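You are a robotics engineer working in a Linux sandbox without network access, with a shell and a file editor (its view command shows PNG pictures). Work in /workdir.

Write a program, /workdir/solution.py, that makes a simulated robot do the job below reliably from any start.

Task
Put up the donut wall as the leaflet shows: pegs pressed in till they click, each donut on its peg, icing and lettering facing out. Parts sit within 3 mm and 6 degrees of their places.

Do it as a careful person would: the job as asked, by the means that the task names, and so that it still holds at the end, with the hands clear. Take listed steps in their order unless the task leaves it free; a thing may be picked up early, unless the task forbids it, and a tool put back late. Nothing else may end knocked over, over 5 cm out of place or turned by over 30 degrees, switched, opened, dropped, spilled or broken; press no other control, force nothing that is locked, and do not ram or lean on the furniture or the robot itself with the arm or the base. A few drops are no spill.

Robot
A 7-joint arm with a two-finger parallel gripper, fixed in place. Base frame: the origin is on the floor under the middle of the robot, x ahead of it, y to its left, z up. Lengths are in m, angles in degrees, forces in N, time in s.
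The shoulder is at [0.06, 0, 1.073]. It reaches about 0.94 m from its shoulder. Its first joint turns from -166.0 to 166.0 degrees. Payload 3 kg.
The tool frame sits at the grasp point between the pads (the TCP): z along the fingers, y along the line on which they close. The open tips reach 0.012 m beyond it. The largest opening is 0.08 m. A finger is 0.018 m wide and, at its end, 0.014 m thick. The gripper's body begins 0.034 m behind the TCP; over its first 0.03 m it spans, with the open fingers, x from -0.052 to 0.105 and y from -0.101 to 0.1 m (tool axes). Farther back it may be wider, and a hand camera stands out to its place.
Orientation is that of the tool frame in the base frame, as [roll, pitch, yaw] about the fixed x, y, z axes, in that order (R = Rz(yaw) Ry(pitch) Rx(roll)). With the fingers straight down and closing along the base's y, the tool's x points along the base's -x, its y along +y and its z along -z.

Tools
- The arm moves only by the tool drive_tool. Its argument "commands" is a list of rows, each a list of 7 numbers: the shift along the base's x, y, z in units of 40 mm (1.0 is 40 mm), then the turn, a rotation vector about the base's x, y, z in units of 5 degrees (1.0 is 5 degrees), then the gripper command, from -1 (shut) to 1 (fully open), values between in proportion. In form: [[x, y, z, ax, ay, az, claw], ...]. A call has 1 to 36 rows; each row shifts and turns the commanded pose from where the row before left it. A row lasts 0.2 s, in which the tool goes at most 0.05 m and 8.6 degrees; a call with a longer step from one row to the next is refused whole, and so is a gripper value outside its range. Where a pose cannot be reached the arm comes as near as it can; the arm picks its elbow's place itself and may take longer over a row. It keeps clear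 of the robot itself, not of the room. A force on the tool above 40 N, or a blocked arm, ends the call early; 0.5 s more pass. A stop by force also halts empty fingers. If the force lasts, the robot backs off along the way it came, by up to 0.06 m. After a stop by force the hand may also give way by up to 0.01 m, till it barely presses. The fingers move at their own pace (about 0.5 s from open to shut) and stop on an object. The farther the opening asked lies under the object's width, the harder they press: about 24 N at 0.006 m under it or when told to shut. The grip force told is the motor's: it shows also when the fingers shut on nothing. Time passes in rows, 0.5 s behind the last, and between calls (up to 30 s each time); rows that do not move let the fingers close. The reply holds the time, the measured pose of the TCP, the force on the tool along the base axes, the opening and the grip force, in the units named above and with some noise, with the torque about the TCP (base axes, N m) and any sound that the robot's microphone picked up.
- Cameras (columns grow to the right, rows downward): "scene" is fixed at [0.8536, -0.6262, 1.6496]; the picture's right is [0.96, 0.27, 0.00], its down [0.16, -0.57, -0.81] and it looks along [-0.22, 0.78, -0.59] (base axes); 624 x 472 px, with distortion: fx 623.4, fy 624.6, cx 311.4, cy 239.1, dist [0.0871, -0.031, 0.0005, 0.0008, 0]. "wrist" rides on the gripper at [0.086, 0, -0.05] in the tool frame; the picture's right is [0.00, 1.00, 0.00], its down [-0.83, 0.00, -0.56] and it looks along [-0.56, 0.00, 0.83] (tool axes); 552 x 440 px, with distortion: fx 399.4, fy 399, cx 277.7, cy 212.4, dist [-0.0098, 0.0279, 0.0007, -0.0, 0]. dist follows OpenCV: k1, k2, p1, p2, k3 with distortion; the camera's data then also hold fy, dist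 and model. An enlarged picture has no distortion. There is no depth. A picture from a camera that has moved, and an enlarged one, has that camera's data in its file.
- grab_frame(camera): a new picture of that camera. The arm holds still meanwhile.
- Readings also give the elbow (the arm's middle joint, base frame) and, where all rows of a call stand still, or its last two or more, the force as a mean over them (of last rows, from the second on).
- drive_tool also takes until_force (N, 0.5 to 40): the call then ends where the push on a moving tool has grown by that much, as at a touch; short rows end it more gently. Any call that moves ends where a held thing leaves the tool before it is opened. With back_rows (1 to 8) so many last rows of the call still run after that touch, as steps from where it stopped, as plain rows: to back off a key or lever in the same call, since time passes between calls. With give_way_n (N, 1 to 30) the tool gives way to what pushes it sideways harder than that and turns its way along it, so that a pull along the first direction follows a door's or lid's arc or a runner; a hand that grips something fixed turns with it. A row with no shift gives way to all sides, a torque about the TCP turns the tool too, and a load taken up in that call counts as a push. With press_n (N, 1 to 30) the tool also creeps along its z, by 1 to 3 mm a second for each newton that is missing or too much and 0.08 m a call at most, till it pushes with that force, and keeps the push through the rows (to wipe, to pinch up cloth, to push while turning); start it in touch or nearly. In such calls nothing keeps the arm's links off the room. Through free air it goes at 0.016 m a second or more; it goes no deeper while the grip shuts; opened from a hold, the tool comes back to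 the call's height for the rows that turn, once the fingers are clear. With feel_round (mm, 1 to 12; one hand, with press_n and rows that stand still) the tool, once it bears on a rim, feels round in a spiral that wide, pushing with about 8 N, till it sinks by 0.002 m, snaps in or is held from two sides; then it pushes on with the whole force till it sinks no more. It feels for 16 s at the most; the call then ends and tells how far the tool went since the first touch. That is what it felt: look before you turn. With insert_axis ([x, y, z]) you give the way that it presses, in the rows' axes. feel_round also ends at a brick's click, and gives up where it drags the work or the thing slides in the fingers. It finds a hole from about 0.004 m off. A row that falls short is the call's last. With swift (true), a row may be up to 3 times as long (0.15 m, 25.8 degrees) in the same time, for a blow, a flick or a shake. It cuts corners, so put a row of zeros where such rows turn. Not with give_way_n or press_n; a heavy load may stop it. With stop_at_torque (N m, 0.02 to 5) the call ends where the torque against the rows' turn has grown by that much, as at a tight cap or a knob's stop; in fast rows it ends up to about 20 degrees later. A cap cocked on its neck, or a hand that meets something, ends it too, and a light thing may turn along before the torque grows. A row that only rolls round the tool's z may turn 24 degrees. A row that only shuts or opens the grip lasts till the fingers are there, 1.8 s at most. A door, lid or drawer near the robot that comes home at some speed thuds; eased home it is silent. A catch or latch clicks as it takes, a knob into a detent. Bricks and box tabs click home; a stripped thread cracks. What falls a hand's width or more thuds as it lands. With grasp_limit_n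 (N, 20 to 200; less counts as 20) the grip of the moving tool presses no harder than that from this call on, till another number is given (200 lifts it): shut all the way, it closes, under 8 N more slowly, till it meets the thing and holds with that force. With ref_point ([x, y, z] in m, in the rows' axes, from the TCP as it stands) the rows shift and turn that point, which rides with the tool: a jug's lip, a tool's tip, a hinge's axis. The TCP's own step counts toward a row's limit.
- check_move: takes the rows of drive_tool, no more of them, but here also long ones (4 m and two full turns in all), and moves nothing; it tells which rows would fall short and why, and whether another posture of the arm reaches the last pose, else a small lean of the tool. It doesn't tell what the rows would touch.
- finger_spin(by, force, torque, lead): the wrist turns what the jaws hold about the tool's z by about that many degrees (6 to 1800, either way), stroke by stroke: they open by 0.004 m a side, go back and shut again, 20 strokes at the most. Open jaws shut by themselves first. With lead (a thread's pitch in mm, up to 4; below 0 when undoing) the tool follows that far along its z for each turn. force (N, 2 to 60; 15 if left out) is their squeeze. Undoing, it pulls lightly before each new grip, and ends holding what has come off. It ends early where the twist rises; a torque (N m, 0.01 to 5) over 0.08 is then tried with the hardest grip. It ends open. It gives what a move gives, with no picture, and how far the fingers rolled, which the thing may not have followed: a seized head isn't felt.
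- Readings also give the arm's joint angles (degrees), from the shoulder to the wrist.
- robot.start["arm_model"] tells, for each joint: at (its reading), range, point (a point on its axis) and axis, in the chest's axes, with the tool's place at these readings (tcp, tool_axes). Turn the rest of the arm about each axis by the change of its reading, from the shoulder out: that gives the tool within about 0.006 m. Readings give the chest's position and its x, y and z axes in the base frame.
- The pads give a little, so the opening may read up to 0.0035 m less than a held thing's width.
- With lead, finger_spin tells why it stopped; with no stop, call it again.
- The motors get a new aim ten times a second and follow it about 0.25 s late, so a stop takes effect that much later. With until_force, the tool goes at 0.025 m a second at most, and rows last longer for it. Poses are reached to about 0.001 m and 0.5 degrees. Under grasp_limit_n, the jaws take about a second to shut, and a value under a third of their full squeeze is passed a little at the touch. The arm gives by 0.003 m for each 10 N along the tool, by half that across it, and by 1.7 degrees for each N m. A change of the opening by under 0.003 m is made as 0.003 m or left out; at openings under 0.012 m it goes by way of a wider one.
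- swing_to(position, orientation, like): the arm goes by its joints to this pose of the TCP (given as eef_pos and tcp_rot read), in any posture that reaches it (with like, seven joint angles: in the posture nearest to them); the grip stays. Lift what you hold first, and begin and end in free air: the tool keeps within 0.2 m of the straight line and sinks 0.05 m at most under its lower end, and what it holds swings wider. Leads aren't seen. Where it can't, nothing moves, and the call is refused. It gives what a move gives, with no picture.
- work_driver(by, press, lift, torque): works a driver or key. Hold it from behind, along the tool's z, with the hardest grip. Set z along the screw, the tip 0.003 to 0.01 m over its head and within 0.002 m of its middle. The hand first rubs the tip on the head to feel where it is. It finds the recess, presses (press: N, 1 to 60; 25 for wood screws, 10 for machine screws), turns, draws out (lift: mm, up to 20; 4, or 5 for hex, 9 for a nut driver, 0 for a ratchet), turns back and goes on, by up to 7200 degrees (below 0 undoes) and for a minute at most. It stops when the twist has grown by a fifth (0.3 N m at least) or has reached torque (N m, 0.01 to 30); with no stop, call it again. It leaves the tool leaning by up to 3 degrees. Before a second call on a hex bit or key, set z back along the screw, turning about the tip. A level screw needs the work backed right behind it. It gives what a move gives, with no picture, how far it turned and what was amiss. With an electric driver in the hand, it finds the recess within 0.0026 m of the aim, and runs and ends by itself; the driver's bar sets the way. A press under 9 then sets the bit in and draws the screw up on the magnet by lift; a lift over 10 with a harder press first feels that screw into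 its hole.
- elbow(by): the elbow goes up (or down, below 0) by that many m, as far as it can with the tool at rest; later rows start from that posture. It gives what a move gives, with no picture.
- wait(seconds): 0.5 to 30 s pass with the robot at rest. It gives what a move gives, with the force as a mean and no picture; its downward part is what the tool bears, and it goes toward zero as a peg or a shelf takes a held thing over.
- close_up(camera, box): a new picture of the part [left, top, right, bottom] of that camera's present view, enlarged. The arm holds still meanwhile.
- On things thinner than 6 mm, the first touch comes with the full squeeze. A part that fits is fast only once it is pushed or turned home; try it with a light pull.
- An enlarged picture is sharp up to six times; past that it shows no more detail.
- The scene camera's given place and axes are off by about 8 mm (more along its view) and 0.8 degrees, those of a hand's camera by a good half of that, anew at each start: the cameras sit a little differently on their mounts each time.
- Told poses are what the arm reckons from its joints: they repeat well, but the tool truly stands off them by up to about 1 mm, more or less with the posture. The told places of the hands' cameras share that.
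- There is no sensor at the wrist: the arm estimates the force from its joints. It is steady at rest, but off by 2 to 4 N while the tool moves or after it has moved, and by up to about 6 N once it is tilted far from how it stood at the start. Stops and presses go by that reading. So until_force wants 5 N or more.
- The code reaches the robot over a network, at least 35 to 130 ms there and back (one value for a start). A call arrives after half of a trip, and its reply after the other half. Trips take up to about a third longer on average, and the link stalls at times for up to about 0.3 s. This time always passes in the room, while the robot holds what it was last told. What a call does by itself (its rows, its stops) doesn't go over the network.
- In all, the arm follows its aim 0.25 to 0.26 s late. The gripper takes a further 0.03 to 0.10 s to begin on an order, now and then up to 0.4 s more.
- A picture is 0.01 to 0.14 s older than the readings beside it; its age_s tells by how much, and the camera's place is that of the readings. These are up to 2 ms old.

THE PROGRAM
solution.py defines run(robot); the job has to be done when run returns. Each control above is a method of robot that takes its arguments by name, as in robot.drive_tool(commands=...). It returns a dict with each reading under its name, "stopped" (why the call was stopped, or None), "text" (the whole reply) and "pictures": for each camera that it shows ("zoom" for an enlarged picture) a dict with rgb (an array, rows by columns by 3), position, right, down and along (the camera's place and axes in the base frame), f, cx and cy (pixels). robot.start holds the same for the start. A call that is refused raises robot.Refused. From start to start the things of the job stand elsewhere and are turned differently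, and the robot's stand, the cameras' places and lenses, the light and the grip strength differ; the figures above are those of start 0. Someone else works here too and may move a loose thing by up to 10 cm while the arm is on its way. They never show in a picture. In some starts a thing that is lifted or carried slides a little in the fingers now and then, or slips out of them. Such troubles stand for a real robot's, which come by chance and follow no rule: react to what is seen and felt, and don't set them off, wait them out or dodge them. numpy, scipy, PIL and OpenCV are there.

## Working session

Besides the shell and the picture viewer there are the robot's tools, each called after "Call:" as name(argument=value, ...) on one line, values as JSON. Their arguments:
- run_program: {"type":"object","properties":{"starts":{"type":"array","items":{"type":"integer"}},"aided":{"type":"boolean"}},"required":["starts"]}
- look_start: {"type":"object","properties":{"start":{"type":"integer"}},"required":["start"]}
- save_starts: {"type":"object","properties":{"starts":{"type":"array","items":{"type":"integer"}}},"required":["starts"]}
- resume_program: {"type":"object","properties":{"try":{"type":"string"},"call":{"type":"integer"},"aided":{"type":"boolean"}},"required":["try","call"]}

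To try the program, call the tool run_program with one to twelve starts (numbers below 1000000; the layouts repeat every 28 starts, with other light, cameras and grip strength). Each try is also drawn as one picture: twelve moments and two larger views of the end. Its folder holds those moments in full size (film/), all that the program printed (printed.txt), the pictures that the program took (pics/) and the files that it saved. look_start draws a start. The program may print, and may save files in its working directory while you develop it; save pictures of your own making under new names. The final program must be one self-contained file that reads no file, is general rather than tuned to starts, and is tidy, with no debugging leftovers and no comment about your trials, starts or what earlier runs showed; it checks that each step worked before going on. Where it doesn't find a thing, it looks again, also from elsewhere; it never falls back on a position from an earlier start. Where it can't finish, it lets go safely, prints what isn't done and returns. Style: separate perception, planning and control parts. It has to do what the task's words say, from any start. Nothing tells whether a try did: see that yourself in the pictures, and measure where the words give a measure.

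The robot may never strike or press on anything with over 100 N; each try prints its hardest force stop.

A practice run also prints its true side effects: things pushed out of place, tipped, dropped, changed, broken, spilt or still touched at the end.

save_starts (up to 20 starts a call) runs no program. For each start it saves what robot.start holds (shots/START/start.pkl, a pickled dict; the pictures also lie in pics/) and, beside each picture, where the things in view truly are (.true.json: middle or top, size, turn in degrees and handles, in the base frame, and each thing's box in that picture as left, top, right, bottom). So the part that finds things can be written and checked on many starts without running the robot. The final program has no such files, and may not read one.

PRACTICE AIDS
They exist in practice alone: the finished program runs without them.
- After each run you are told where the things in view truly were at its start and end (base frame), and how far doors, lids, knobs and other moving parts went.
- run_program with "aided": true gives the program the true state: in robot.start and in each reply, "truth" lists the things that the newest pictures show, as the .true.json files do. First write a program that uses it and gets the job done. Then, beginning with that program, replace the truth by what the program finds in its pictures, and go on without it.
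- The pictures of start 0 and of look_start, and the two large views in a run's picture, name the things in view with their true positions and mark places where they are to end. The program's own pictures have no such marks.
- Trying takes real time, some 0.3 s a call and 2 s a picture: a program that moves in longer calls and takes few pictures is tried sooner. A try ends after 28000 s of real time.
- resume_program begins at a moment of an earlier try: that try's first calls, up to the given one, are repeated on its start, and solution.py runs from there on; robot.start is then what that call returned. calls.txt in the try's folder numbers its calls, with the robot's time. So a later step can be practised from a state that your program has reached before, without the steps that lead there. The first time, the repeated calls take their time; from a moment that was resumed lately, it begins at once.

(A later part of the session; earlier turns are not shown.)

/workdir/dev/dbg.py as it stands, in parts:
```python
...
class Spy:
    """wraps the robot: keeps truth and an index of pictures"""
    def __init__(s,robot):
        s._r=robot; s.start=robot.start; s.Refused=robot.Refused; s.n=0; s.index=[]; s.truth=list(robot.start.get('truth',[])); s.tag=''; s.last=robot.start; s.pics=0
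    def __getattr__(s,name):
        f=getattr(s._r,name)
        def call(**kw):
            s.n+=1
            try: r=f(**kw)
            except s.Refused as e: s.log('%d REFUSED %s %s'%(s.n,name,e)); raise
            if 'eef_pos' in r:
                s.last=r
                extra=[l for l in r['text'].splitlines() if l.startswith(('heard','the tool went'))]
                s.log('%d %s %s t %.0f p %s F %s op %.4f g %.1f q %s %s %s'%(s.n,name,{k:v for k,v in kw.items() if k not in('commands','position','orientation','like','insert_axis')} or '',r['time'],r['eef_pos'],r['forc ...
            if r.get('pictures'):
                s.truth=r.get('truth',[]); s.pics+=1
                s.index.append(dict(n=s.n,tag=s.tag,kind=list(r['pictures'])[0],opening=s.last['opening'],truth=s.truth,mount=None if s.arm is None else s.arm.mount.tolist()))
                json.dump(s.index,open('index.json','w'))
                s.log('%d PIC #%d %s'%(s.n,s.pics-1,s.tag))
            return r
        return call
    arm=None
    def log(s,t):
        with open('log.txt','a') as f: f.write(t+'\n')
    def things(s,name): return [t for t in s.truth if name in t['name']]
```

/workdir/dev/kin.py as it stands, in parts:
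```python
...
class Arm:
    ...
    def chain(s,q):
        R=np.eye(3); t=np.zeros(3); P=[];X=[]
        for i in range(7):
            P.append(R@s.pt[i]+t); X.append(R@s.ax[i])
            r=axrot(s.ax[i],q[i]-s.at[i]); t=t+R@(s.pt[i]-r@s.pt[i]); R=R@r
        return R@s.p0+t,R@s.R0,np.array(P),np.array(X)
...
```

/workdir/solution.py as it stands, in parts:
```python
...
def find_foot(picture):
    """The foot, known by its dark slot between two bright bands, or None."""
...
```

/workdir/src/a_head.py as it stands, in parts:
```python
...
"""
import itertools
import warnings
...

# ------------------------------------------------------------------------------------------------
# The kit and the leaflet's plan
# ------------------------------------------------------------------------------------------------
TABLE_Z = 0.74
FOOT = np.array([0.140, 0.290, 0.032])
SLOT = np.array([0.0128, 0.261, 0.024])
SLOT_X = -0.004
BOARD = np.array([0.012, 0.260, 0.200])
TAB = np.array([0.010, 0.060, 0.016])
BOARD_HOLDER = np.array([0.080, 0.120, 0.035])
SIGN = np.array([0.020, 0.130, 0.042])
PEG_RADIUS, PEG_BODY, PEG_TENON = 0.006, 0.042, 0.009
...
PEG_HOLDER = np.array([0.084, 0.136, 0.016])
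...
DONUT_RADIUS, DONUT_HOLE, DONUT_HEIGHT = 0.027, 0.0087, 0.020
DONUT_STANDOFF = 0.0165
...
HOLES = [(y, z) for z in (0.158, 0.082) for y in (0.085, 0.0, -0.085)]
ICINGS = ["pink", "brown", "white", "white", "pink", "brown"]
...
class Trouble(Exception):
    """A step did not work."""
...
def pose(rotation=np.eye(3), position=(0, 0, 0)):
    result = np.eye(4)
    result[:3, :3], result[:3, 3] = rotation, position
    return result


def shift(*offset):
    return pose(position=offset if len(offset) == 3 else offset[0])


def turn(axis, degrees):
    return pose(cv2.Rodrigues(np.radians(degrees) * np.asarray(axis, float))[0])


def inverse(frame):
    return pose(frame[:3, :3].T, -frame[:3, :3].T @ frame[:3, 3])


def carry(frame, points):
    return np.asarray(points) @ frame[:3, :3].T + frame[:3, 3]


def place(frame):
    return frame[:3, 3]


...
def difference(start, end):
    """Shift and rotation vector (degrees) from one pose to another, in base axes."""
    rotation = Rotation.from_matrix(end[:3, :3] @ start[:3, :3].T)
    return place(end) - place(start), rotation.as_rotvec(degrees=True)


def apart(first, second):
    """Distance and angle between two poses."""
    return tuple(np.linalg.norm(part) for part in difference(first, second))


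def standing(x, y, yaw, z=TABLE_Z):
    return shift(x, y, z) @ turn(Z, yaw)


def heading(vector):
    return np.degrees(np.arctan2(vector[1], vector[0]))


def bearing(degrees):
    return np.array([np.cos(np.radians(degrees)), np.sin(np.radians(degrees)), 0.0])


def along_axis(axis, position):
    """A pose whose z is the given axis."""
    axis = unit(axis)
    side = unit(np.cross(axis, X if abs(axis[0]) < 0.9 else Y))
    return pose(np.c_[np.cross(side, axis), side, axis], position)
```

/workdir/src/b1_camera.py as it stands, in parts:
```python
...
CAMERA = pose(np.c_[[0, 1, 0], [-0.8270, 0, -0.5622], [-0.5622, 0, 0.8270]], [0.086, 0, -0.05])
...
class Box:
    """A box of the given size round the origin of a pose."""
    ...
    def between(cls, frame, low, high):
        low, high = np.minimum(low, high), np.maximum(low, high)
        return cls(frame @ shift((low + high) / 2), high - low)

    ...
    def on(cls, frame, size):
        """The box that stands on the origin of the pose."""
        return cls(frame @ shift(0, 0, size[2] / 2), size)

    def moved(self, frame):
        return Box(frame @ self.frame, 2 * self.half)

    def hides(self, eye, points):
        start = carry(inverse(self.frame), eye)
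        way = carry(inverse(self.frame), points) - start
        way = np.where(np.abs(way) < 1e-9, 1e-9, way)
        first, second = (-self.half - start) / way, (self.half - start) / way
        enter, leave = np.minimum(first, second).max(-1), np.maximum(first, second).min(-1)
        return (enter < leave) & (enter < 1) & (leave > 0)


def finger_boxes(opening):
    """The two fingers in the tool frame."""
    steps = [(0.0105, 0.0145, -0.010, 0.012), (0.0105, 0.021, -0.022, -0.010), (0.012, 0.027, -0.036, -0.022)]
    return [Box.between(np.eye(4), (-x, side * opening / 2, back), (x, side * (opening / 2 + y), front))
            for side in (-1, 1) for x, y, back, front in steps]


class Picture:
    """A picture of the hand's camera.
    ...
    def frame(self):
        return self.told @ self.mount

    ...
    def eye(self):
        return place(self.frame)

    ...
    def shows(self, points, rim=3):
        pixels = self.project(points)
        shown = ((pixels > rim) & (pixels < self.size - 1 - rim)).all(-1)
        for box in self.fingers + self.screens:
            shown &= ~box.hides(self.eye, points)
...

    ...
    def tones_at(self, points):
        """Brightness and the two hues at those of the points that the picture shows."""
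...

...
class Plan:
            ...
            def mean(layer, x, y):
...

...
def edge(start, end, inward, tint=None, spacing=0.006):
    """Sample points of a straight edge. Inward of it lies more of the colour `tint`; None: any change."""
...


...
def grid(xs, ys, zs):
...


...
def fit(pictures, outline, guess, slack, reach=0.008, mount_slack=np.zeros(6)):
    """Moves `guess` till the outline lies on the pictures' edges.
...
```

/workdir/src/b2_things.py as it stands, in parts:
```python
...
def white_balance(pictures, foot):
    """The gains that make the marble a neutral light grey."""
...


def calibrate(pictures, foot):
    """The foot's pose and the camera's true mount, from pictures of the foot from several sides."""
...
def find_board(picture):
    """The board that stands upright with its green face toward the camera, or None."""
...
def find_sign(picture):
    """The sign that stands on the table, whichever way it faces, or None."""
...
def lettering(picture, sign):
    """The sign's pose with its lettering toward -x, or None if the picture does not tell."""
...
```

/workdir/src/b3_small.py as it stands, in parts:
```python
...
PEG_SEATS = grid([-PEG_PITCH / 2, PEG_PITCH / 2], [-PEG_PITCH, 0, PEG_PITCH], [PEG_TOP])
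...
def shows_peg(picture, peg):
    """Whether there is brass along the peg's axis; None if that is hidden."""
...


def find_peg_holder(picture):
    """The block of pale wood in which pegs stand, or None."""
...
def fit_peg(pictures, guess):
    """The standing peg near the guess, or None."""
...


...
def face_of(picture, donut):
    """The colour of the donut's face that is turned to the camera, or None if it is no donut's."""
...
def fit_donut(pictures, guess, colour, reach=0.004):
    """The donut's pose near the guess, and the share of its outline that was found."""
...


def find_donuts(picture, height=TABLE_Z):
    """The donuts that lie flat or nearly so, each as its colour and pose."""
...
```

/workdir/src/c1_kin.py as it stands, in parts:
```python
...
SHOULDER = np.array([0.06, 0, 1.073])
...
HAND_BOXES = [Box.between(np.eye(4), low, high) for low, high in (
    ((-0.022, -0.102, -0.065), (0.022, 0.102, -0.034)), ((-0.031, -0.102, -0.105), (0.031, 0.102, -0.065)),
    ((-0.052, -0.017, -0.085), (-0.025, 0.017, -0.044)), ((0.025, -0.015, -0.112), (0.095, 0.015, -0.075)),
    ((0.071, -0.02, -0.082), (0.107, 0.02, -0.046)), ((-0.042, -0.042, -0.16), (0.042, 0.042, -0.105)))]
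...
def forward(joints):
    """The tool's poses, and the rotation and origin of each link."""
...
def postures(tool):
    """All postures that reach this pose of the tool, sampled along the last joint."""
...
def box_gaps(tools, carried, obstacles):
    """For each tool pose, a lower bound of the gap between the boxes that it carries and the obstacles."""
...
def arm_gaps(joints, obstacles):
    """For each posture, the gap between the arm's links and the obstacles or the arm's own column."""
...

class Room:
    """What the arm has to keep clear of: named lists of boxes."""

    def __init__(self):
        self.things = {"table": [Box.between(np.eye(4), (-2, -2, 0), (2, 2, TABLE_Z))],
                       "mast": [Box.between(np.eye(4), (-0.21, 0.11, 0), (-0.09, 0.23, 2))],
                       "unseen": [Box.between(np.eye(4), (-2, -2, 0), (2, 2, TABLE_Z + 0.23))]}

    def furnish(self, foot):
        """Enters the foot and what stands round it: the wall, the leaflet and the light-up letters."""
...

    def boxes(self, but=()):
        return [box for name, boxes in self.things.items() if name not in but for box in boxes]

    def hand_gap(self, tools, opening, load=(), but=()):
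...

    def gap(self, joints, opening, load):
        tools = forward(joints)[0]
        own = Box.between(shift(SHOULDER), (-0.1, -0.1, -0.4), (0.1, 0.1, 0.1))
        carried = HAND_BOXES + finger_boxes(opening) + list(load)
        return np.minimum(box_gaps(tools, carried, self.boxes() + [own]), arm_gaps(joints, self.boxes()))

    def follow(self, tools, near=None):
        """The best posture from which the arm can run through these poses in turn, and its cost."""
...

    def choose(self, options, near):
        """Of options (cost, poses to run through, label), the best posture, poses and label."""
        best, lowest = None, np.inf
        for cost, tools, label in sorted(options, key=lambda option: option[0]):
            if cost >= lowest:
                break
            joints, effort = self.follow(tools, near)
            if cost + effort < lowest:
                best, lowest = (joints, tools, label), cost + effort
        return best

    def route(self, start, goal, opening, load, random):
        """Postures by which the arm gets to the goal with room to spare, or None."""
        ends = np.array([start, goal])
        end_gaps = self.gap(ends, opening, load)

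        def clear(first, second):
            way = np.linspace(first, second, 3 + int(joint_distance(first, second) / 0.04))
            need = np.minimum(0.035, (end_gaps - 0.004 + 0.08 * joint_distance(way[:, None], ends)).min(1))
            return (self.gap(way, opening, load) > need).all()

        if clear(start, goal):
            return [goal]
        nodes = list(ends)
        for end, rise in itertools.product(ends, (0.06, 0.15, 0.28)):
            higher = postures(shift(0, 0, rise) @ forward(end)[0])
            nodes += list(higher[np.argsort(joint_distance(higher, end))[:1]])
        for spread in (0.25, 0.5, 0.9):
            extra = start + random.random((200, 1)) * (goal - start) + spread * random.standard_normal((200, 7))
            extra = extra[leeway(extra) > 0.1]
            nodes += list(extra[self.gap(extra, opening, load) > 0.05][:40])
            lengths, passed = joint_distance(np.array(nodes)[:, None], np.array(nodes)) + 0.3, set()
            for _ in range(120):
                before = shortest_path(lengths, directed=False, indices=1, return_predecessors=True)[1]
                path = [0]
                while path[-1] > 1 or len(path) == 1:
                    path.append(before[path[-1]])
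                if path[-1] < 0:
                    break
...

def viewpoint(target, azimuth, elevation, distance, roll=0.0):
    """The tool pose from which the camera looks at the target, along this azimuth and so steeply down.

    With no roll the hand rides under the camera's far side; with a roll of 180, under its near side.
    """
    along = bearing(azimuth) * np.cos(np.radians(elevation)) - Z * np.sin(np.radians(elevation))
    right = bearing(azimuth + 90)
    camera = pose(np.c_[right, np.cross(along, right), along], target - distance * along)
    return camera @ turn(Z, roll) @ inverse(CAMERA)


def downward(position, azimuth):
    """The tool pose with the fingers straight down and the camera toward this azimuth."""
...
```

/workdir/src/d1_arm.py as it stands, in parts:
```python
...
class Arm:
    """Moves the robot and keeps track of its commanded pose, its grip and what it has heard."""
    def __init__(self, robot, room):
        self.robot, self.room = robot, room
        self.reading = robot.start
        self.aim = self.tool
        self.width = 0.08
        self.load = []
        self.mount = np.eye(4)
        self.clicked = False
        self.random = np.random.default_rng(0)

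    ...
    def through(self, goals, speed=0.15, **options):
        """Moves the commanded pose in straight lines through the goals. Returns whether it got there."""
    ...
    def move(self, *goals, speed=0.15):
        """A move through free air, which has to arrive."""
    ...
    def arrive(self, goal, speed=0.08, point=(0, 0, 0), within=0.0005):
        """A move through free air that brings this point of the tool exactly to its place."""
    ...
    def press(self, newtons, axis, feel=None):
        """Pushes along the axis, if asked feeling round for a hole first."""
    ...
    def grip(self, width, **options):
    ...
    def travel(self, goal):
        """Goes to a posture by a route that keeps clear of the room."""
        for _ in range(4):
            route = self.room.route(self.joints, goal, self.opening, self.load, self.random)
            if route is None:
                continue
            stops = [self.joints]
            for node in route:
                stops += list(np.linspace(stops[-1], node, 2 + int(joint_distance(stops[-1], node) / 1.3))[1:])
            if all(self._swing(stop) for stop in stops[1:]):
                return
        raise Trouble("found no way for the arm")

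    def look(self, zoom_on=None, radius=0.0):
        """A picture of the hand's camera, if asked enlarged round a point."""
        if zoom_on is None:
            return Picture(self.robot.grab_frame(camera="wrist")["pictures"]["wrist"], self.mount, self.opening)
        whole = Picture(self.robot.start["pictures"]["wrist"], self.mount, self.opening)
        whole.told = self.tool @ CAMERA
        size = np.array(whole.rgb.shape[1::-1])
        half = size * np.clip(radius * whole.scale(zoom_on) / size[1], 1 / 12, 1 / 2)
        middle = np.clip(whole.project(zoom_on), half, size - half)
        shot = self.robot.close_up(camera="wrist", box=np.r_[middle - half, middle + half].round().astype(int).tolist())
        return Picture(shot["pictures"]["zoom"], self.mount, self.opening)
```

```bash
cd /workdir && python - <<'E'
s=open('src/c1_kin.py').read()
s=s.replace('''    def gap(self, joints, opening, load):
        tools = forward(joints)[0]
''','''    def gap(self, joints, opening, load, up=None):
        """The clearance of each posture; none where the tool's direction `up` leans too far."""
        tools = forward(joints)[0]
''').replace('''        return np.minimum(box_gaps(tools, carried, self.boxes() + [own]), arm_gaps(joints, self.boxes()))
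''','''        gap = np.minimum(box_gaps(tools, carried, self.boxes() + [own]), arm_gaps(joints, self.boxes()))
        return gap if up is None else np.where(tools[:, 2, :3] @ up > 0.85, gap, -1)
''')
s=s.replace("def route(self, start, goal, opening, load, random):","def route(self, start, goal, held, random):")
s=s.replace('''with room to spare, or None."""''','''with room to spare, or None. `held` is as for `gap`."""''')
s=s.replace("self.gap(ends, opening, load)","self.gap(ends, *held)").replace("self.gap(way, opening, load)","self.gap(way, *held)").replace("self.gap(extra, opening, load)","self.gap(extra, *held)")
s=s.replace('''        for end, rise in itertools.product(ends, (0.06, 0.15, 0.28)):
            higher = postures(shift(0, 0, rise) @ forward(end)[0])
''','''        for end, rise, draw in itertools.product(ends, (0.06, 0.15, 0.28), (0, 0.2)):
            tool = forward(end)[0]
            higher = postures(shift(rise * Z + draw * (SHOULDER - place(tool))) @ tool)
''')
s=s.replace('''    def choose(self, options, near):
        """Of options (cost, poses to run through, label), the best posture, poses and label."""
        best, lowest = None, np.inf
        for cost, tools, label in sorted(options, key=lambda option: option[0]):
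            if cost >= lowest:
                break
            joints, effort = self.follow(tools, near)
            if cost + effort < lowest:
                best, lowest = (joints, tools, label), cost + effort
        return best
''','''    def choose(self, options, near, suits=lambda option: True):
        """The best of the options that suit, with the posture to begin it in, or None."""
        best, lowest = None, np.inf
        for option in sorted(options, key=lambda option: option.cost):
            if option.cost >= lowest:
                break
            joints, effort = self.follow(option.tools, near)
            if option.cost + effort < lowest and suits(option):
                best, lowest = option._replace(joints=joints), option.cost + effort
        return best
''')
s=s.replace('''class Room:''','''# A way to do something: the tool's poses in turn, how it holds a thing, and the posture to begin in.
Option = collections.namedtuple("Option", "cost tools hold joints", defaults=(None, None))


class Room:''')
s=s.replace('''    def boxes(self, but=()):''','''    def supposing(self, **changes):
        """The room as it would be after these changes."""
        room = Room()
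        room.things = {**self.things, **changes}
        return room

    def boxes(self, but=()):''')
i=s.index("def viewpoint"); tail=s[i:]; s=s[:i].rstrip()+"\n\n\n"
open('src/c1_kin.py','w').write(s)
open('src/c2_grasps.py','w').write('''# ------------------------------------------------------------------------------------------------
# Planning: views, grasps and ways into place
# ------------------------------------------------------------------------------------------------
LEVEL = pose(np.c_[Z, -Y, X])
PEG_GRIP = 0.008
ROCK = 2.0


'''+tail.rstrip()+'''


def views(room, target, azimuths, elevations, distance):
    """Unblocked views of the target. Azimuths and elevations come in the order of preference."""
    options = [Option(0.12 * (i + j), [viewpoint(target, azimuth, elevation, distance, roll)])
               for i, azimuth in enumerate(azimuths) for j, elevation in enumerate(elevations) for roll in (0, 180)]
    gaps = room.hand_gap([option.tools[0] for option in options], 0.08)
    tall = [box for name in ("board", "leaflet") for box in room.things.get(name, []) if not box.holds(target, 0.02)]
    return [option for option, gap in zip(options, gaps)
            if gap > 0.02 and not any(box.hides(place(option.tools[0] @ CAMERA), target) for box in tall)]


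def grasps(room, thing, holds, opening, back, lift):
    """The ways to take a thing: from `back` behind the hold, then up by `lift`.

    `holds` are pairs of a cost and the tool's pose in the thing's frame. Tight ones cost more.
    """
    tools = np.array([thing @ hold for _, hold in holds])
    paths = [tools @ shift(0, 0, -back * share) for share in (1, 0.5, 0.2, 0)]
    gaps = np.min([room.hand_gap(path, opening, but=("unseen", "table")) for path in paths], 0)
    above = box_gaps(tools, HAND_BOXES + finger_boxes(opening), room.things["table"])
    return [Option(cost + 60 * max(0.012 - gap, 0), [start, tool, shift(0, 0, lift) @ tool], hold)
            for (cost, hold), start, tool, gap, height in zip(holds, paths[0], tools, gaps, above)
            if gap > 0.002 and height > 0.0008]


def edge_holds(height, offsets, tilts, skews=(0,)):
    """Holds from above on a thing that is thin along its x: off its middle, tilted in its plane, askew."""
    return [(12 * abs(offset) + 0.03 * abs(tilt) + 0.02 * abs(skew),
             downward((0, offset, height + 0.0002 * abs(tilt)), side + skew) @ turn(Y, tilt))
            for offset, side, tilt, skew in itertools.product(offsets, (90, -90), tilts, skews)]


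def round_holds(height, tilts=(0,)):
    """Holds from above on a round thing, from every side; tilted ones are shallower."""
    return [(0.06 * abs(tilt), downward((0, 0, 0), azimuth) @ turn(Y, tilt) @ shift(0, 0, -height - 0.00012 * abs(tilt)))
            for azimuth in range(0, 360, 15) for tilt in tilts]


BOARD_HOLDS = edge_holds(0.190, (0,), (0, 8, -8, 16, -16, 24, -24))
SIGN_HOLDS = edge_holds(0.033, (0, 0.02, -0.02), (0, 10, -10, 20, -20, 30, -30))
SIGN_FETCHES = edge_holds(0.028, (0, 0.025, -0.025, 0.045, -0.045), (0, 20, -20, 30, -30, 40, -40, 50), (0, 20, -20, 40, -40))
PEG_HOLDS = round_holds(-PEG_GRIP)
DONUT_HOLDS = round_holds(0.004)
DONUT_FETCHES = round_holds(0.004, (0, 12, -12, 24, -24, 36, -36, 48))


def board_boxes(board):
    return [Box.on(board, BOARD), Box.on(board @ shift(0, 0, BOARD[2]), TAB)]


def peg_box(peg):
    return Box.between(peg, (-PEG_RADIUS, -PEG_RADIUS, -PEG_BODY - PEG_TENON), (PEG_RADIUS, PEG_RADIUS, 0))


def donut_boxes(donut):
    """Three boxes that together are about the donut's size."""
    return [Box(donut @ turn(Z, angle), (2 * DONUT_RADIUS, 1.15 * DONUT_RADIUS, DONUT_HEIGHT)) for angle in (0, 60, 120)]


def on_wall(board, index, standoff, drop=0.0):
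    """The frame of a peg or donut this far out from a hole of the board; its x points up."""
    y, z = HOLES[index]
    return board @ pose(np.c_[Z, Y, -X], (-BOARD[0] / 2 - standoff, y, z - drop))


def upright_hold(hold):
    """The same hold on a round thing, with the thing's frame turned so that the camera is toward its x."""
    return turn(Z, -heading(hold[:, 0])) @ hold


def corner_first(side):
    """The board's poses, from its seat, that bring one corner into the slot and then the whole edge.

    The corner is drawn across the slot till it drops in, and along it to its end.
    """
    corner, rim = side * BOARD[1] / 2 * Y, SLOT[2]
    stages = [(-4, -6, 14, 4, 3), (-4, -6, -3, 4, 3), (5, -6, -3.5, 4, 3), (0, -6, -5, 4, 0), (0, -6, -10, 4, 0),
              (0, 3, -10, 4, 0), (0, 3, -11, 0, 0), (0, 1, -17, 0, 0)]
    return [shift(corner + np.array([x, side * y, z]) / 1000 + rim * Z) @ turn(Y, -lean) @ turn(X, -side * tilt) @ shift(-corner)
            for x, y, z, tilt, lean in stages]
''')
s=open('src/a_head.py').read().replace("import itertools","import collections\nimport itertools"); open('src/a_head.py','w').write(s)
s=open('src/b1_camera.py').read().replace('''    def hides(self''','''    def holds(self, point, margin=0.0):
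        return bool((np.abs(carry(inverse(self.frame), point)) < self.half + margin).all())

    def hides(self'''); open('src/b1_camera.py','w').write(s)
s=open('src/d1_arm.py').read()
s=s.replace("self.load = []\n        self.mount = np.eye(4)","self.load, self.up = [], None\n        self.mount, self.gain = np.eye(4), np.ones(3)")
s=s.replace("self.room.route(self.joints, goal, self.opening, self.load, self.random)","self.room.route(self.joints, goal, (self.opening, self.load, self.up), self.random)")
i=s.index("    def look(")
s=s[:i]+'''    def look(self):
        return Picture(self.robot.grab_frame(camera="wrist")["pictures"]["wrist"], self.mount, self.gain, self.opening)


'''
open('src/d1_arm.py','w').write(s)
s=open('dev/dbg.py').read().replace("mount=None if s.arm is None else s.arm.mount.tolist())","mount=s.arm.mount.tolist(),gain=np.array(s.arm.gain).tolist())")
s=s.replace("tag=s.tag,","tag=s.where(),").replace("s.pics-1,s.tag","s.pics-1,s.where()").replace("    arm=None\n","    arm=None\n    def where(s):\n        import traceback\n        return '>'.join(f.name+(':%d'%f.lineno)*0 for f in traceback.extract_stack() if f.name not in('call','where','look','run','<module>','<lambda>','attempt','do') and 'solution' in f.filename)\n")
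open('dev/dbg.py','w').write(s)
E
sed -i 's/^DBG=\[\]//; s/; DBG.append.*$//' src/b3_small.py
cat > src/d2_job.py <<'E'
# ------------------------------------------------------------------------------------------------
# Control: looking and handling
# ------------------------------------------------------------------------------------------------
SURVEY = {"left": (-0.05, 0.30), "right": (-0.08, -0.27), "front": (-0.15, 0.0), "behind": (0.12, 0.16),
          "far left": (-0.08, 0.46), "far right": (-0.15, -0.40)}
SCREENS = ("foot", "board", "board holder", "leaflet", "letters")


class Bench:
    """The table and what is known to be on it; finds things, takes them and puts them down."""

    def __init__(self, robot):
        self.room = Room()
        self.arm = Arm(robot, self.room)
        self.foot = None

    def look(self, but=()):
        """A picture in which the big things that are known, but for those named, count as hiding the view."""
        picture = self.arm.look()
        picture.screens = [Box(box.frame, 2 * box.half + 0.006) for name in SCREENS if name not in but
                           for box in self.room.things.get(name, [])]
        return picture

    def begin(self, options, suits=lambda option: True):
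        """Goes to the beginning of the best option, and returns that option or None."""
        option = self.room.choose(options, self.arm.joints, suits)
        if option:
            self.arm.travel(option.joints)
        return option

    def view(self, target, azimuths, elevations, distance, but=()):
        """A picture of the target from the handiest of these directions, or None."""
        for further in (0, 0.06, 0.14):
            if self.begin(views(self.room, target, azimuths, elevations, distance + further)):
                return self.look(but)
        return None

    def close_views(self, target, distance, elevations=(62, 72, 50), but=()):
        """Pictures of the target, each from another side."""
        outward = heading(target - SHOULDER)
        for side in (0, 70, -70):
            picture = self.view(target, outward + side + np.array([0, 25, -25, 50, -50]), elevations, distance, but)
            if picture:
                yield picture

    def survey(self, first, but=(), everywhere=True):
        """Wide pictures of the table: of the parts named first, then of the others, then from other sides."""
        names = list(first) + [name for name in SURVEY if name not in first and everywhere]
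        for side, distance in ((0, 0.52), (50, 0.42))[:1 + everywhere]:
            for name in names:
                target = carry(self.foot, (*SURVEY[name], 0))
                azimuths = heading(target - SHOULDER) + np.array([side, -side, side + 25, -side - 25])
                picture = self.view(target, azimuths, (78, 70, 62, 54), distance, but)
                if picture:
                    yield picture

    def on_table(self, thing):
        x, y, _ = carry(inverse(self.foot), place(thing))
        return -0.31 < x < 0.31 and -0.47 < y < 0.7

    def descend(self, tool, width):
        """Brings the open fingers round a thing; raises if they meet something on the way."""
        arm = self.arm
        arm.width = width
        arm.move(tool @ shift(0, 0, -0.03))
        if not arm.through([tool], 0.05, until_force=9):
            arm.move(arm.tool @ shift(0, 0, -0.04))
            raise Trouble("the fingers met something")
        arm.arrive(tool)

    def hold(self, boxes, upright=False):
        """Notes that the things in these boxes are now in the hand."""
        back = inverse(self.arm.tool)
        self.arm.load, self.arm.up = [box.moved(back) for box in boxes], back[:3, 2] if upright else None

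    def let_go(self, width, back):
        """Opens the fingers and draws the hand back along them."""
        self.arm.grip(width)
        self.arm.load, self.arm.up = [], None
        self.arm.move(self.arm.aim @ shift(0, 0, -back))

    def free_spot(self, radius):
        """A bare, handy part of the table with so much room round it."""
        spots = carry(self.foot, grid(np.r_[-0.24:-0.1:0.02], np.r_[-0.4:0.36:0.02], [0]))
        boxes = self.room.boxes(but=("table", "unseen"))
        for picture in self.survey(["front"]):
            best, lowest = None, np.inf
            for spot in spots[picture.shows(spots, rim=40)]:
                reach = np.linalg.norm((spot - SHOULDER)[:2])
                disc = spot + np.array([r * bearing(a) for r in np.arange(0, radius + 0.001, 0.01) for a in range(0, 360, 15)])
                _, warm, gold = picture.tones_at(disc)
                bare = np.sum((np.abs(warm - 17) < 8) & (np.abs(gold + 2) < 10)) / len(disc)
                room = min(np.linalg.norm(np.maximum(np.abs(carry(inverse(b.frame), spot + 0.01 * Z)) - b.half, 0)) for b in boxes)
                cost = 10 * (1 - bare) + abs(reach - 0.52) - 3 * min(room - radius, 0.06)
                if bare > 0.97 and room > radius and 0.38 < reach < 0.72 and cost < lowest:
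                    best, lowest = spot, cost
            if best is not None:
                return best
        raise Trouble("found no free spot on the table")

    def put_down(self, spot, hold, width):
        """Sets the held thing down with its frame's origin on the spot, turned as is handiest."""
        tools = [shift(spot) @ turn(Z, yaw) @ hold for yaw in range(0, 360, 20)]
        gaps = self.room.hand_gap(tools, width, self.arm.load, but=("table", "unseen"))
        option = self.begin([Option(20 * max(0.04 - gap, 0), [shift(0, 0, 0.06) @ tool, tool])
                             for tool, gap in zip(tools, gaps) if gap > 0.005])
        if not option:
            raise Trouble("found no way to put a thing down")
        self.arm.move(shift(0, 0, 0.012) @ option.tools[1])
        self.arm.through([option.tools[1]], 0.05, until_force=6)
        self.let_go(width, 0.06)
        return option.tools[1] @ inverse(hold)


# ------------------------------------------------------------------------------------------------
# Control: the job
# ------------------------------------------------------------------------------------------------
class Job(Bench):
    """The leaflet's steps. Each raises Trouble if it did not work, and can then be tried again."""

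    def __init__(self, robot):
        super().__init__(robot)
        self.board = self.sign = self.peg_holder = None
        self.standing_pegs, self.loose_donuts = [], []

    @property
    def seat(self):
        """Where the board stands in the foot."""
        return self.foot @ shift(SLOT_X, 0, FOOT[2] - SLOT[2])

    # The foot ------------------------------------------------------------------------------------
    def find_the_foot(self):
        arm = self.arm
        arm.move(shift(0, 0, max(1.15 - place(arm.tool)[2], 0)) @ arm.tool)
        for distance, azimuth in itertools.product((0.62, 0.48), (40, 5, 75, -25, 105, -55)):
            picture = self.view(SHOULDER * (1, 1, 0) + distance * bearing(azimuth) + TABLE_Z * Z, [azimuth], [74, 66], 0.58)
            self.foot = picture and find_foot(picture)
            if self.foot is not None:
                arm.gain = white_balance([picture], self.foot)
                self.room.furnish(self.foot)
                self.first_picture = picture
                return
        raise Trouble("the marble foot was not found")

    def calibrate_camera(self):
        pictures, ahead = [self.first_picture], heading(self.foot[:, 0])
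        target = carry(self.foot, FOOT[2] * Z)
        for azimuths, elevations, distance, roll in (((0,), (60, 52), 0.32, 0), ((-90, -65), (62, 70, 80), 0.28, 0),
                                                     ((0,), (70, 62, 54), 0.30, 180), ((90, 65), (62, 70, 80), 0.28, 0)):
            options = [Option(0.2 * (i + j) + 0.01 * abs(twist), [viewpoint(target, ahead + azimuth, elevation, distance, roll + twist)])
                       for i, azimuth in enumerate(azimuths) for j, elevation in enumerate(elevations) for twist in (0, -30, 30)]
            if self.begin([option for option in options if self.room.hand_gap(option.tools, 0.08)[0] > 0.02]):
                pictures.append(self.look(but=["foot"]))
        foot, mount, support = calibrate(pictures, self.foot)
        if support < 0.75 or len(pictures) < 3:
            self.find_the_foot()
            raise Trouble("the camera could not be calibrated on the foot")
        self.arm.mount, self.arm.gain = mount, white_balance(pictures, foot)
        self.note_foot(foot)

    def note_foot(self, foot):
        self.foot = standing(*place(foot)[:2], heading(foot[:, 0]))
        self.room.things["foot"] = [Box.on(self.foot, FOOT)]

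    # The board -----------------------------------------------------------------------------------
    def find_the_board(self):
        for picture in self.survey(["left"], but=["board", "board holder"]):
            board = find_board(picture)
            if board is not None:
                self.note_board(board)
                self.room.things["unseen"] = [Box.between(np.eye(4), (-2, -2, 0), (2, 2, TABLE_Z + 0.06))]
                return
        raise Trouble("the board was not found")

    def note_board(self, board):
        self.board = board
        self.room.things.update({"board": board_boxes(board), "board holder": [Box.on(board @ shift(0, 0, -0.008), BOARD_HOLDER)]})

    def board_grasps(self):
        return grasps(self.room, self.board, BOARD_HOLDS, 0.05, 0.06, 0.05)

    def board_way(self, hold):
        """The options for bringing the board so held into the slot, by either corner."""
        return [Option(0, [self.seat @ stage @ hold for stage in [shift(0, 0, 0.03) @ corner_first(side)[0], np.eye(4)]], side)
                for side in (1, -1)]

    def take_board(self):
        arm = self.arm
        picture = self.view(carry(self.board, 0.12 * Z), heading(self.board[:, 0]) + np.array([0, -25, 25, -45, 45]),
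                            (50, 60), 0.36, but=["board", "board holder"])
        board = picture and find_board(picture)
        if board is None:
            self.find_the_board()
            raise Trouble("the board is not where it was")
        self.note_board(board)
        later = self.room.supposing(board=[])
        option = self.begin(self.board_grasps(), lambda option: later.choose(self.board_way(option.hold), None))
        if not option:
            raise Trouble("the board is out of reach")
        self.look()
        self.descend(option.tools[1], 0.05)
        arm.grip(0)
        if abs(arm.opening - BOARD[0]) > 0.004:
            self.let_go(0.05, 0.06)
            raise Trouble("the fingers missed the board")
        hold = inverse(board) @ arm.tool
        self.hold(self.room.things.pop("board"), upright=True)
        self.look()
        arm.move(shift(0, 0, 0.05) @ arm.aim, speed=0.08)
        return hold

    def put_up_board(self):
        arm = self.arm
        hold = self.take_board()
        option = self.begin(self.board_way(hold))
        picture = self.look(but=["foot"])
        picture.screens += [Box(arm.tool @ box.frame, 2 * box.half + 0.004) for box in arm.load]
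        foot, support, _ = fit([picture], foot_outline, self.foot, [0.003, 0.003, 0.001, 0, 0, 0.3], 0.005)
        print("foot refit", support, place(inverse(self.foot) @ foot) * 1000)
        stages = [self.seat @ stage @ hold for stage in corner_first(option.hold)]
        arm.arrive(stages[0])
        for stage in stages[1:]:
            if not arm.through([stage], 0.02, until_force=14):
                break
        else:
            arm.through([shift(0, 0, -0.005) @ self.seat @ hold], 0.02, until_force=8)
        miss = place(inverse(self.seat) @ arm.tool @ inverse(hold))
        print("board miss", miss * 1000)
        if miss[2] > 0.008:
            raise Trouble("the board did not go into the slot")
        self.let_go(0.05, 0.06)
        self.board = self.seat
        self.room.things["board"] = board_boxes(self.seat)

    # The sign ------------------------------------------------------------------------------------
    def find_the_sign(self, everywhere=True):
        """Finds the sign and which way it faces. Returns whether that worked."""
        for sign in itertools.chain([self.sign], map(find_sign, self.survey(["left", "behind", "front"], everywhere=everywhere))):
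            if sign is None or not self.on_table(sign):
                continue
            self.note_sign(sign)
            across = heading(sign[:, 0]) + (180 if sign[:2, 0] @ (place(sign) - SHOULDER)[:2] < 0 else 0)
            for sides in ([0, 180, 30, -30, 150, -150], [180, 45, -45, 135, -135]):
                picture = self.view(carry(sign, 0.02 * Z), across + np.array(sides), (55, 65, 42), 0.22)
                close = picture and find_sign(picture)
                facing = None if close is None else lettering(picture, close)
                if facing is not None:
                    self.note_sign(facing)
                    return True
        self.note_sign(None)
        return False

    def note_sign(self, sign):
        self.sign = sign
        self.room.things["sign"] = [] if sign is None else [Box.on(sign, SIGN)]

    def sign_way(self, hold):
        place_on_tab = self.seat @ shift(0, 0, BOARD[2])
        return [Option(0, [shift(0, 0, rise) @ place_on_tab @ hold for rise in (0.04, 0)])]

    def sign_grasp(self, room):
        """The grasp that takes the sign straight to its tab in that room, or None."""
        return room.choose(grasps(room, self.sign, SIGN_HOLDS, 0.05, 0.06, 0.05), self.arm.joints,
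                           lambda option: room.choose(self.sign_way(option.hold), None))

    def take_sign(self, option):
        """Returns the hold in which the sign ends up."""
        arm = self.arm
        arm.travel(option.joints)
        sign, support, _ = fit([self.look()], sign_outline, self.sign, [0.003, 0.003, 0, 0, 0, 1], 0.005)
        print("sign refit", support, place(inverse(self.sign) @ sign) * 1000)
        if support < 0.5:
            raise Trouble("the sign is not where it was")
        skew = (heading(option.hold[:, 1]) + 90) % 180 - 90
        self.descend(sign @ option.hold, 0.05 if abs(skew) < 1 else 0.075)
        arm.grip(0, grasp_limit_n=200)
        if abs(arm.opening - SIGN[0]) > 0.004:
            self.let_go(0.075, 0.06)
            raise Trouble("the fingers missed the sign")
        pivot = shift(place(option.hold))
        sign = sign @ pivot @ turn(Z, skew) @ inverse(pivot)
        hold = inverse(sign) @ arm.tool
        self.note_sign(None)
        self.hold([Box.on(sign, SIGN)], upright=True)
        self.look()
        arm.move(shift(0, 0, 0.05) @ arm.aim, speed=0.1)
        return hold

    def fetch_sign(self):
        """Brings the sign to a handier spot, if it can be reached at all."""
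        if not self.room.choose(grasps(self.room, self.sign, SIGN_FETCHES, 0.075, 0.06, 0.05), None):
            return
        spot = self.free_spot(0.07)
        hold = self.take_sign(self.room.choose(grasps(self.room, self.sign, SIGN_FETCHES, 0.075, 0.06, 0.05), self.arm.joints))
        self.note_sign(self.put_down(spot, hold, 0.05))

    def ready_sign(self):
        """Fetches the sign beforehand if the board, once it is up, would be in the way."""
        if self.find_the_sign(everywhere=False) and not self.sign_grasp(self.room.supposing(board=board_boxes(self.seat))):
            self.fetch_sign()

    def put_up_sign(self):
        arm = self.arm
        if not self.find_the_sign():
            raise Trouble("the sign was not found")
        option = self.sign_grasp(self.room)
        if not option:
            self.fetch_sign()
            raise Trouble("the sign is out of reach")
        hold = self.take_sign(option)
        above, seated = self.begin(self.sign_way(hold)).tools
        self.look()
        arm.arrive(shift(0, 0, TAB[2] + 0.005) @ seated)
        arm.through([shift(0, 0, -0.004) @ seated], 0.02, until_force=7)
        miss = place(inverse(self.seat) @ arm.tool @ inverse(hold)) - BOARD[2] * Z
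        print("sign miss", miss * 1000)
        if miss[2] > 0.006:
            arm.press(8, -Z, feel=3)
            miss = place(inverse(self.seat) @ arm.tool @ inverse(hold)) - BOARD[2] * Z
            print("sign miss after feel", miss * 1000)
        self.let_go(0.05, 0.06)
        self.room.things["board"].append(Box.on(self.seat @ shift(0, 0, BOARD[2]), SIGN))

    def check_wall(self):
        """Measures how the board stands."""
        picture = self.view(carry(self.seat, 0.13 * Z), heading(self.foot[:, 0]) + np.array([0, 15, -15]), (50, 58, 42), 0.34,
                            but=["board", "foot"])
        picture.screens += self.room.things["board"][2:]
        board, support, _ = fit([picture], board_outline, self.seat, [0.0003, 0.001, 0, 0, 2, 0.2], 0.008)
        print("wall", support, *(part.round(4) for part in difference(np.eye(4), inverse(self.seat) @ board)))
        self.board = board

    # The pegs ------------------------------------------------------------------------------------
    def find_the_pegs(self):
        for holder in itertools.chain([self.peg_holder], map(find_peg_holder, self.survey(["left", "front"]))):
            if holder is None or not self.on_table(holder):
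                continue
            for picture in itertools.islice(self.close_views(carry(holder, 0.03 * Z), 0.25), 2):
                close = find_peg_holder(picture)
                if close is not None:
                    seats = [close @ shift(seat) for seat in PEG_SEATS]
                    self.peg_holder = close
                    self.note_pegs([seat for seat in seats if shows_peg(picture, seat) is not False])
                    return
        raise Trouble("the pegs were not found")

    def note_pegs(self, pegs):
        self.standing_pegs = pegs
        self.room.things["pegs"] = [Box.on(self.peg_holder, PEG_HOLDER)] + [peg_box(peg) for peg in pegs]
        self.room.things["unseen"] = [Box.between(np.eye(4), (-2, -2, 0), (2, 2, TABLE_Z + 0.022))]

    def take_peg(self):
        arm = self.arm
        if not self.standing_pegs:
            self.find_the_pegs()
        options = []
        for peg in self.standing_pegs:
            in_the_way = 8 * carry(inverse(self.foot), place(peg))[1]
            options += [option._replace(cost=option.cost + in_the_way, hold=(peg, option.hold))
                        for option in grasps(self.room, peg, PEG_HOLDS, 0.03, 0.055, 0.03)]
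        option = self.begin(options)
        if not option:
            raise Trouble("no peg is within reach")
        guess, hold = option.hold
        peg = fit_peg([self.look()], guess)
        if peg is None:
            self.standing_pegs = []
            raise Trouble("the peg is not where it was")
        peg = shift(place(peg) - place(guess)) @ guess
        self.descend(peg @ hold, 0.03)
        arm.grip(0)
        if abs(arm.opening - 2 * PEG_RADIUS) > 0.004:
            self.let_go(0.03, 0.06)
            self.standing_pegs = []
            raise Trouble("the fingers missed the peg")
        self.note_pegs([other for other in self.standing_pegs if other is not guess])
        self.hold([peg_box(peg)])
        hold = upright_hold(inverse(peg) @ arm.tool)
        self.look()
        arm.move(shift(0, 0, 0.02) @ arm.aim, speed=0.04)
        arm.move(shift(0, 0, 0.045) @ arm.aim)
        return hold

    def press_peg(self, index):
        arm = self.arm
        hold = self.take_peg()
        rocked = self.seat @ turn(Y, ROCK)
        before, near, touching, home = (on_wall(rocked, index, PEG_BODY + out) @ hold
                                        for out in (0.06, PEG_TENON + 0.014, PEG_TENON - 0.001, 0))
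        if not self.begin([Option(0, [before, home])]):
            raise Trouble("the hole is out of reach")
        self.look()
        arm.arrive(near)
        arm.clicked = False
        arm.through([touching], 0.02)
        axis = rocked[:3, 0]
        arm.press(8, axis, feel=3)
        for newtons in (10, 13):
            if not arm.clicked:
                arm.press(newtons, axis)
        print("peg", index, arm.clicked, (place(inverse(home) @ arm.tool) * 1000).round(1))
        arm.through([shift(-0.002 * axis) @ arm.tool], 0.02)
        self.let_go(0.03, 0.08)
        self.look()
        self.room.things.setdefault("hung", []).append(peg_box(on_wall(self.seat, index, PEG_BODY)))

    # The donuts ----------------------------------------------------------------------------------
    def note_donuts(self, picture):
        """Takes in the loose donuts that the picture shows, and forgets those that it shows to be gone."""
        seen = [(colour, donut) for colour, donut in find_donuts(picture) if self.on_table(donut)]
        kept = [(colour, donut) for colour, donut in self.loose_donuts
                if all(apart(donut, other)[0] > 0.035 for _, other in seen)
                and not (picture.shows(carry(donut, grid([-0.03, 0.03], [-0.03, 0.03], [0]))).all() and face_of(picture, donut) != colour)]
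        self.loose_donuts = seen + kept
        self.room.things["donuts"] = [box for _, donut in self.loose_donuts for box in donut_boxes(donut)]
        return seen

    def find_a_donut(self, colour):
        """A loose donut of this colour as two close pictures show it, and one of the pictures."""
        surveys = self.survey(["right", "front"])
        for _ in range(20):
            known = [donut for icing, donut in self.loose_donuts if icing == colour]
            if not known:
                picture = next(surveys, None)
                if picture is None:
                    break
                self.note_donuts(picture)
                continue
            guess = min(known, key=lambda donut: apart(donut, shift(SHOULDER))[0])
            pictures = []
            for picture in itertools.islice(self.close_views(place(guess), 0.16, (60, 50, 70, 40)), 2):
                near = [donut for icing, donut in self.note_donuts(picture) if icing == colour and apart(donut, guess)[0] < 0.012]
                if not near:
                    break
                pictures.append(picture)
                guess = near[0]
            else:
                donut, support = fit_donut(pictures, guess, colour)
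                print("donut", colour, support, place(donut).round(4), np.degrees(np.arccos(donut[2, 2])).round(1))
                if support > 0.4:
                    return along_axis(Z if donut[2, 2] > np.cos(np.radians(4.5)) else donut[:3, 2], place(donut)), pictures[0]
        raise Trouble(f"no {colour} donut was found")

    def donut_grasps(self, donut, picture, holds):
        """Grasps of the donut; those that bring a fingertip down on anything but bare table cost more."""
        others = [box for _, other in self.loose_donuts if apart(other, donut)[0] > 0.02 for box in donut_boxes(other)]
        options = []
        for option in grasps(self.room.supposing(donuts=others), donut, holds, 0.07, 0.06, 0.06):
            tips = carry(option.tools[1], grid([-0.011, 0, 0.011], [-0.052, -0.04, -0.03, 0.03, 0.04, 0.052], [0.012]))
            _, warm, _ = picture.tones_at(tips * (1, 1, 0) + (TABLE_Z + 0.007) * Z)
            on_slate = tips[:, 2].min() < TABLE_Z + 0.008 and donut[2, 2] > 0.999
            options.append(option._replace(cost=option.cost + 12 * on_slate * np.mean(warm < 8)))
        return options

    def take_donut(self, colour, donut, option):
        arm = self.arm
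        arm.travel(option.joints)
        picture = self.look()
        again, support = fit_donut([picture], donut, colour)
        if support < 0.4 or apart(again, donut)[0] > 0.005 or face_of(picture, again) != colour:
            self.note_donuts(picture)
            raise Trouble("the donut is not where it was")
        self.descend(option.tools[1], 0.07)
        arm.grip(0.058)
        arm.grip(0.050)
        self.loose_donuts = [(icing, other) for icing, other in self.loose_donuts if apart(other, donut)[0] > 0.02]
        self.room.things["donuts"] = [box for _, other in self.loose_donuts for box in donut_boxes(other)]
        self.hold(donut_boxes(donut))
        hold = upright_hold(inverse(donut) @ arm.tool)
        self.look()
        arm.move(shift(0, 0, 0.06) @ arm.aim, speed=0.1)
        return hold

    def hang_donut(self, index):
        arm, colour = self.arm, ICINGS[index]
        donut, picture = self.find_a_donut(colour)
        option = self.room.choose(self.donut_grasps(donut, picture, DONUT_HOLDS), arm.joints)
        if not option:
            spot = self.free_spot(0.045)
            option = self.room.choose(self.donut_grasps(donut, picture, DONUT_FETCHES), arm.joints)
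            if option:
                hold = self.take_donut(colour, donut, option)
                self.loose_donuts.append((colour, self.put_down(spot + 0.0115 * Z, hold, 0.07)))
            raise Trouble("the donut is out of reach")
        hold = self.take_donut(colour, donut, option)
        before, near, home = (on_wall(self.board, index, out, 0.001) @ hold for out in (0.085, 0.058, DONUT_STANDOFF))
        if not self.begin([Option(0, [before, home])]):
            raise Trouble("the peg is out of reach")
        self.look()
        arm.arrive(near)
        arm.arrive(home, speed=0.04)
        arm.arrive(shift(0, 0, -0.0015) @ home, speed=0.02)
        self.look()
        self.let_go(0.064, 0.08)
        self.look()
        self.room.things["hung"] += donut_boxes(on_wall(self.board, index, DONUT_STANDOFF))

    # The whole -----------------------------------------------------------------------------------
    def attempt(self, step, *arguments):
        for tries_left in range(5, -1, -1):
            try:
                return step(*arguments)
            except Trouble as trouble:
                print(f"{step.__name__}{arguments}: {trouble}")
                if not tries_left or self.arm.load:
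                    raise

    def do(self):
        for step in (self.find_the_foot, self.find_the_board, self.calibrate_camera, self.ready_sign, self.put_up_board,
                     self.put_up_sign, self.check_wall):
            self.attempt(step)
        for index in (0, 1, 2, 5, 4, 3):
            self.attempt(self.press_peg, index)
        self.check_wall()
        for index in range(6):
            self.attempt(self.hang_donut, index)
        self.check_wall()


E
cat > dev/run_dev.py <<'E'
def run(robot):
    robot=Spy(robot); job=Job(robot); robot.arm=job.arm
    import builtins
    globals()['print']=lambda *a: robot.log('## '+' '.join(str(x) for x in a))
    np.set_printoptions(precision=4,suppress=True)
    try: job.do()
    except Exception as e:
        import traceback; robot.log('## FAIL '+traceback.format_exc()); builtins.print('FAIL',repr(e))
    json.dump(dict(foot=job.foot.tolist()),open('state.json','w'))
E
cat > mk.sh <<'E'
cd /workdir; cat src/a_*.py src/b*.py src/c*.py src/d*.py dev/dbg.py dev/run_dev.py > solution.py; python -c "exec(open('solution.py').read())"
E
sh mk.sh
```

```text
(no output)
```

Call:
run_program(starts=[12], aided=true)

```text
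start 12: the program ran to its end; ended at 715 s after 465 calls; force stops 0; side effects: dw brown0 is still touched; picture: runs/016_start12/film.png
truly, at the start (base frame, m): peg board middle [0.045, 0.64, 0.856], turned 63.0 degrees; donut sign middle [0.358, 0.709, 0.761], turned 112.0 degrees; pink ring donut middle [0.494, 0.098, 0.756], turned -144.0 degrees; brown ring donut middle [0.556, 0.237, 0.757], turned -49.0 degrees; white ring donut middle [0.564, 0.333, 0.754], turned 54.0 degrees; white ring donut middle [0.423, 0.211, 0.754], turned 71.0 degrees; pink ring donut middle [0.719, 0.194, 0.756], turned 42.0 degrees; brown ring donut middle [0.655, 0.29, 0.757], turned -156.0 degrees; donut peg middle [0.111, 0.446, 0.773], turned -26.0 degrees; donut peg middle [0.132, 0.489, 0.773], turned -26.0 degrees; donut peg middle [0.153, 0.533, 0.773], turned -26.0 degrees; donut peg middle [0.155, 0.425, 0.773], turned -26.0 degrees; donut peg middle [0.176, 0.468, 0.773], turned -26.0 degrees; donut peg middle [0.197, 0.512, 0.773], turned -26.0 degrees; slate platter middle [0.584, 0.205, 0.743], turned -49.0 degrees; marble foot middle [0.417, 0.467, 0.756], turned -45.0 degrees
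truly, at the end (base frame, m): peg board middle [0.414, 0.463, 0.856], turned -45.0 degrees; donut sign middle [0.413, 0.462, 0.969], turned -45.0 degrees; pink ring donut middle [0.341, 0.51, 0.903], turned -51.0 degrees; brown ring donut middle [0.557, 0.237, 0.817], turned -48.0 degrees; white ring donut middle [0.341, 0.51, 0.828], turned 135.0 degrees; white ring donut middle [0.46, 0.389, 0.902], turned 128.0 degrees; pink ring donut middle [0.277, 0.355, 0.75], turned 123.0 degrees; brown ring donut middle [0.655, 0.29, 0.757], turned -156.0 degrees; donut peg middle [0.458, 0.386, 0.831], turned 136.0 degrees; donut peg middle [0.398, 0.447, 0.831], turned 135.0 degrees; donut peg middle [0.338, 0.507, 0.831], turned 135.0 degrees; donut peg middle [0.338, 0.506, 0.906], turned 137.0 degrees; donut peg middle [0.398, 0.447, 0.906], turned 136.0 degrees; donut peg middle [0.458, 0.386, 0.904], turned -156.0 degrees; slate platter middle [0.584, 0.205, 0.743], turned -49.0 degrees; donut wall leaflet middle [0.742, 0.423, 0.873], turned -45.0 degrees
FAIL Trouble('found no way for the arm')
```

```bash
cd /workdir && grep -n '##' runs/016_start12/log.txt | cut -c1-200 | head -70
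```

```text
35:## foot refit 1.0 [-0.1868  0.9805 -0.0982]
45:## board miss [-0.8959  0.3315  1.1027]
54:## sign refit 0.8936170212765957 [ 0.7552 -0.5359  0.    ]
72:## sign miss [ 0.7157 -0.6884  0.7997]
77:## wall 0.9051724137931034 [ 0.0015 -0.0006  0.    ] [ 0.     -0.4782  0.0581]
102:## peg 0 True [-2.3  1.2 -3. ]
127:## peg 1 True [-2.   0.1 -2.5]
153:## peg 2 True [-2.4  1.4 -2. ]
179:## peg 5 True [-1.2  2.8 -2.5]
203:## peg 4 True [-0.4  0.8 -2.5]
230:## peg 3 True [-1.   1.4 -3.5]
239:## wall 0.9655172413793104 [ 0.0012 -0.0007  0.    ] [ 0.     -0.6013 -0.0633]
246:## donut pink 0.6044776119402985 [0.4953 0.0984 0.758 ] 8.4
282:## donut brown 0.7538461538461538 [0.5571 0.2377 0.7567] 1.7
313:## donut white 0.6771653543307087 [0.4232 0.2109 0.7565] 15.4
349:## donut white 0.8046875 [0.5653 0.3345 0.7531] 8.4
371:## hang_donut(3,): the donut is out of reach
377:## donut white 0.8307692307692308 [0.2777 0.3547 0.7516] 2.5
413:## donut pink 0.7286821705426356 [0.7205 0.1946 0.7557] 13.7
437:## hang_donut(4,): the donut is out of reach
443:## donut pink 0.6923076923076923 [0.2763 0.3552 0.7514] 3.9
475:## donut brown 0.7633587786259542 [0.5582 0.2385 0.7558] 0.9
488:## hang_donut(5,): found no way for the arm
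489:## FAIL Traceback (most recent call last):
```

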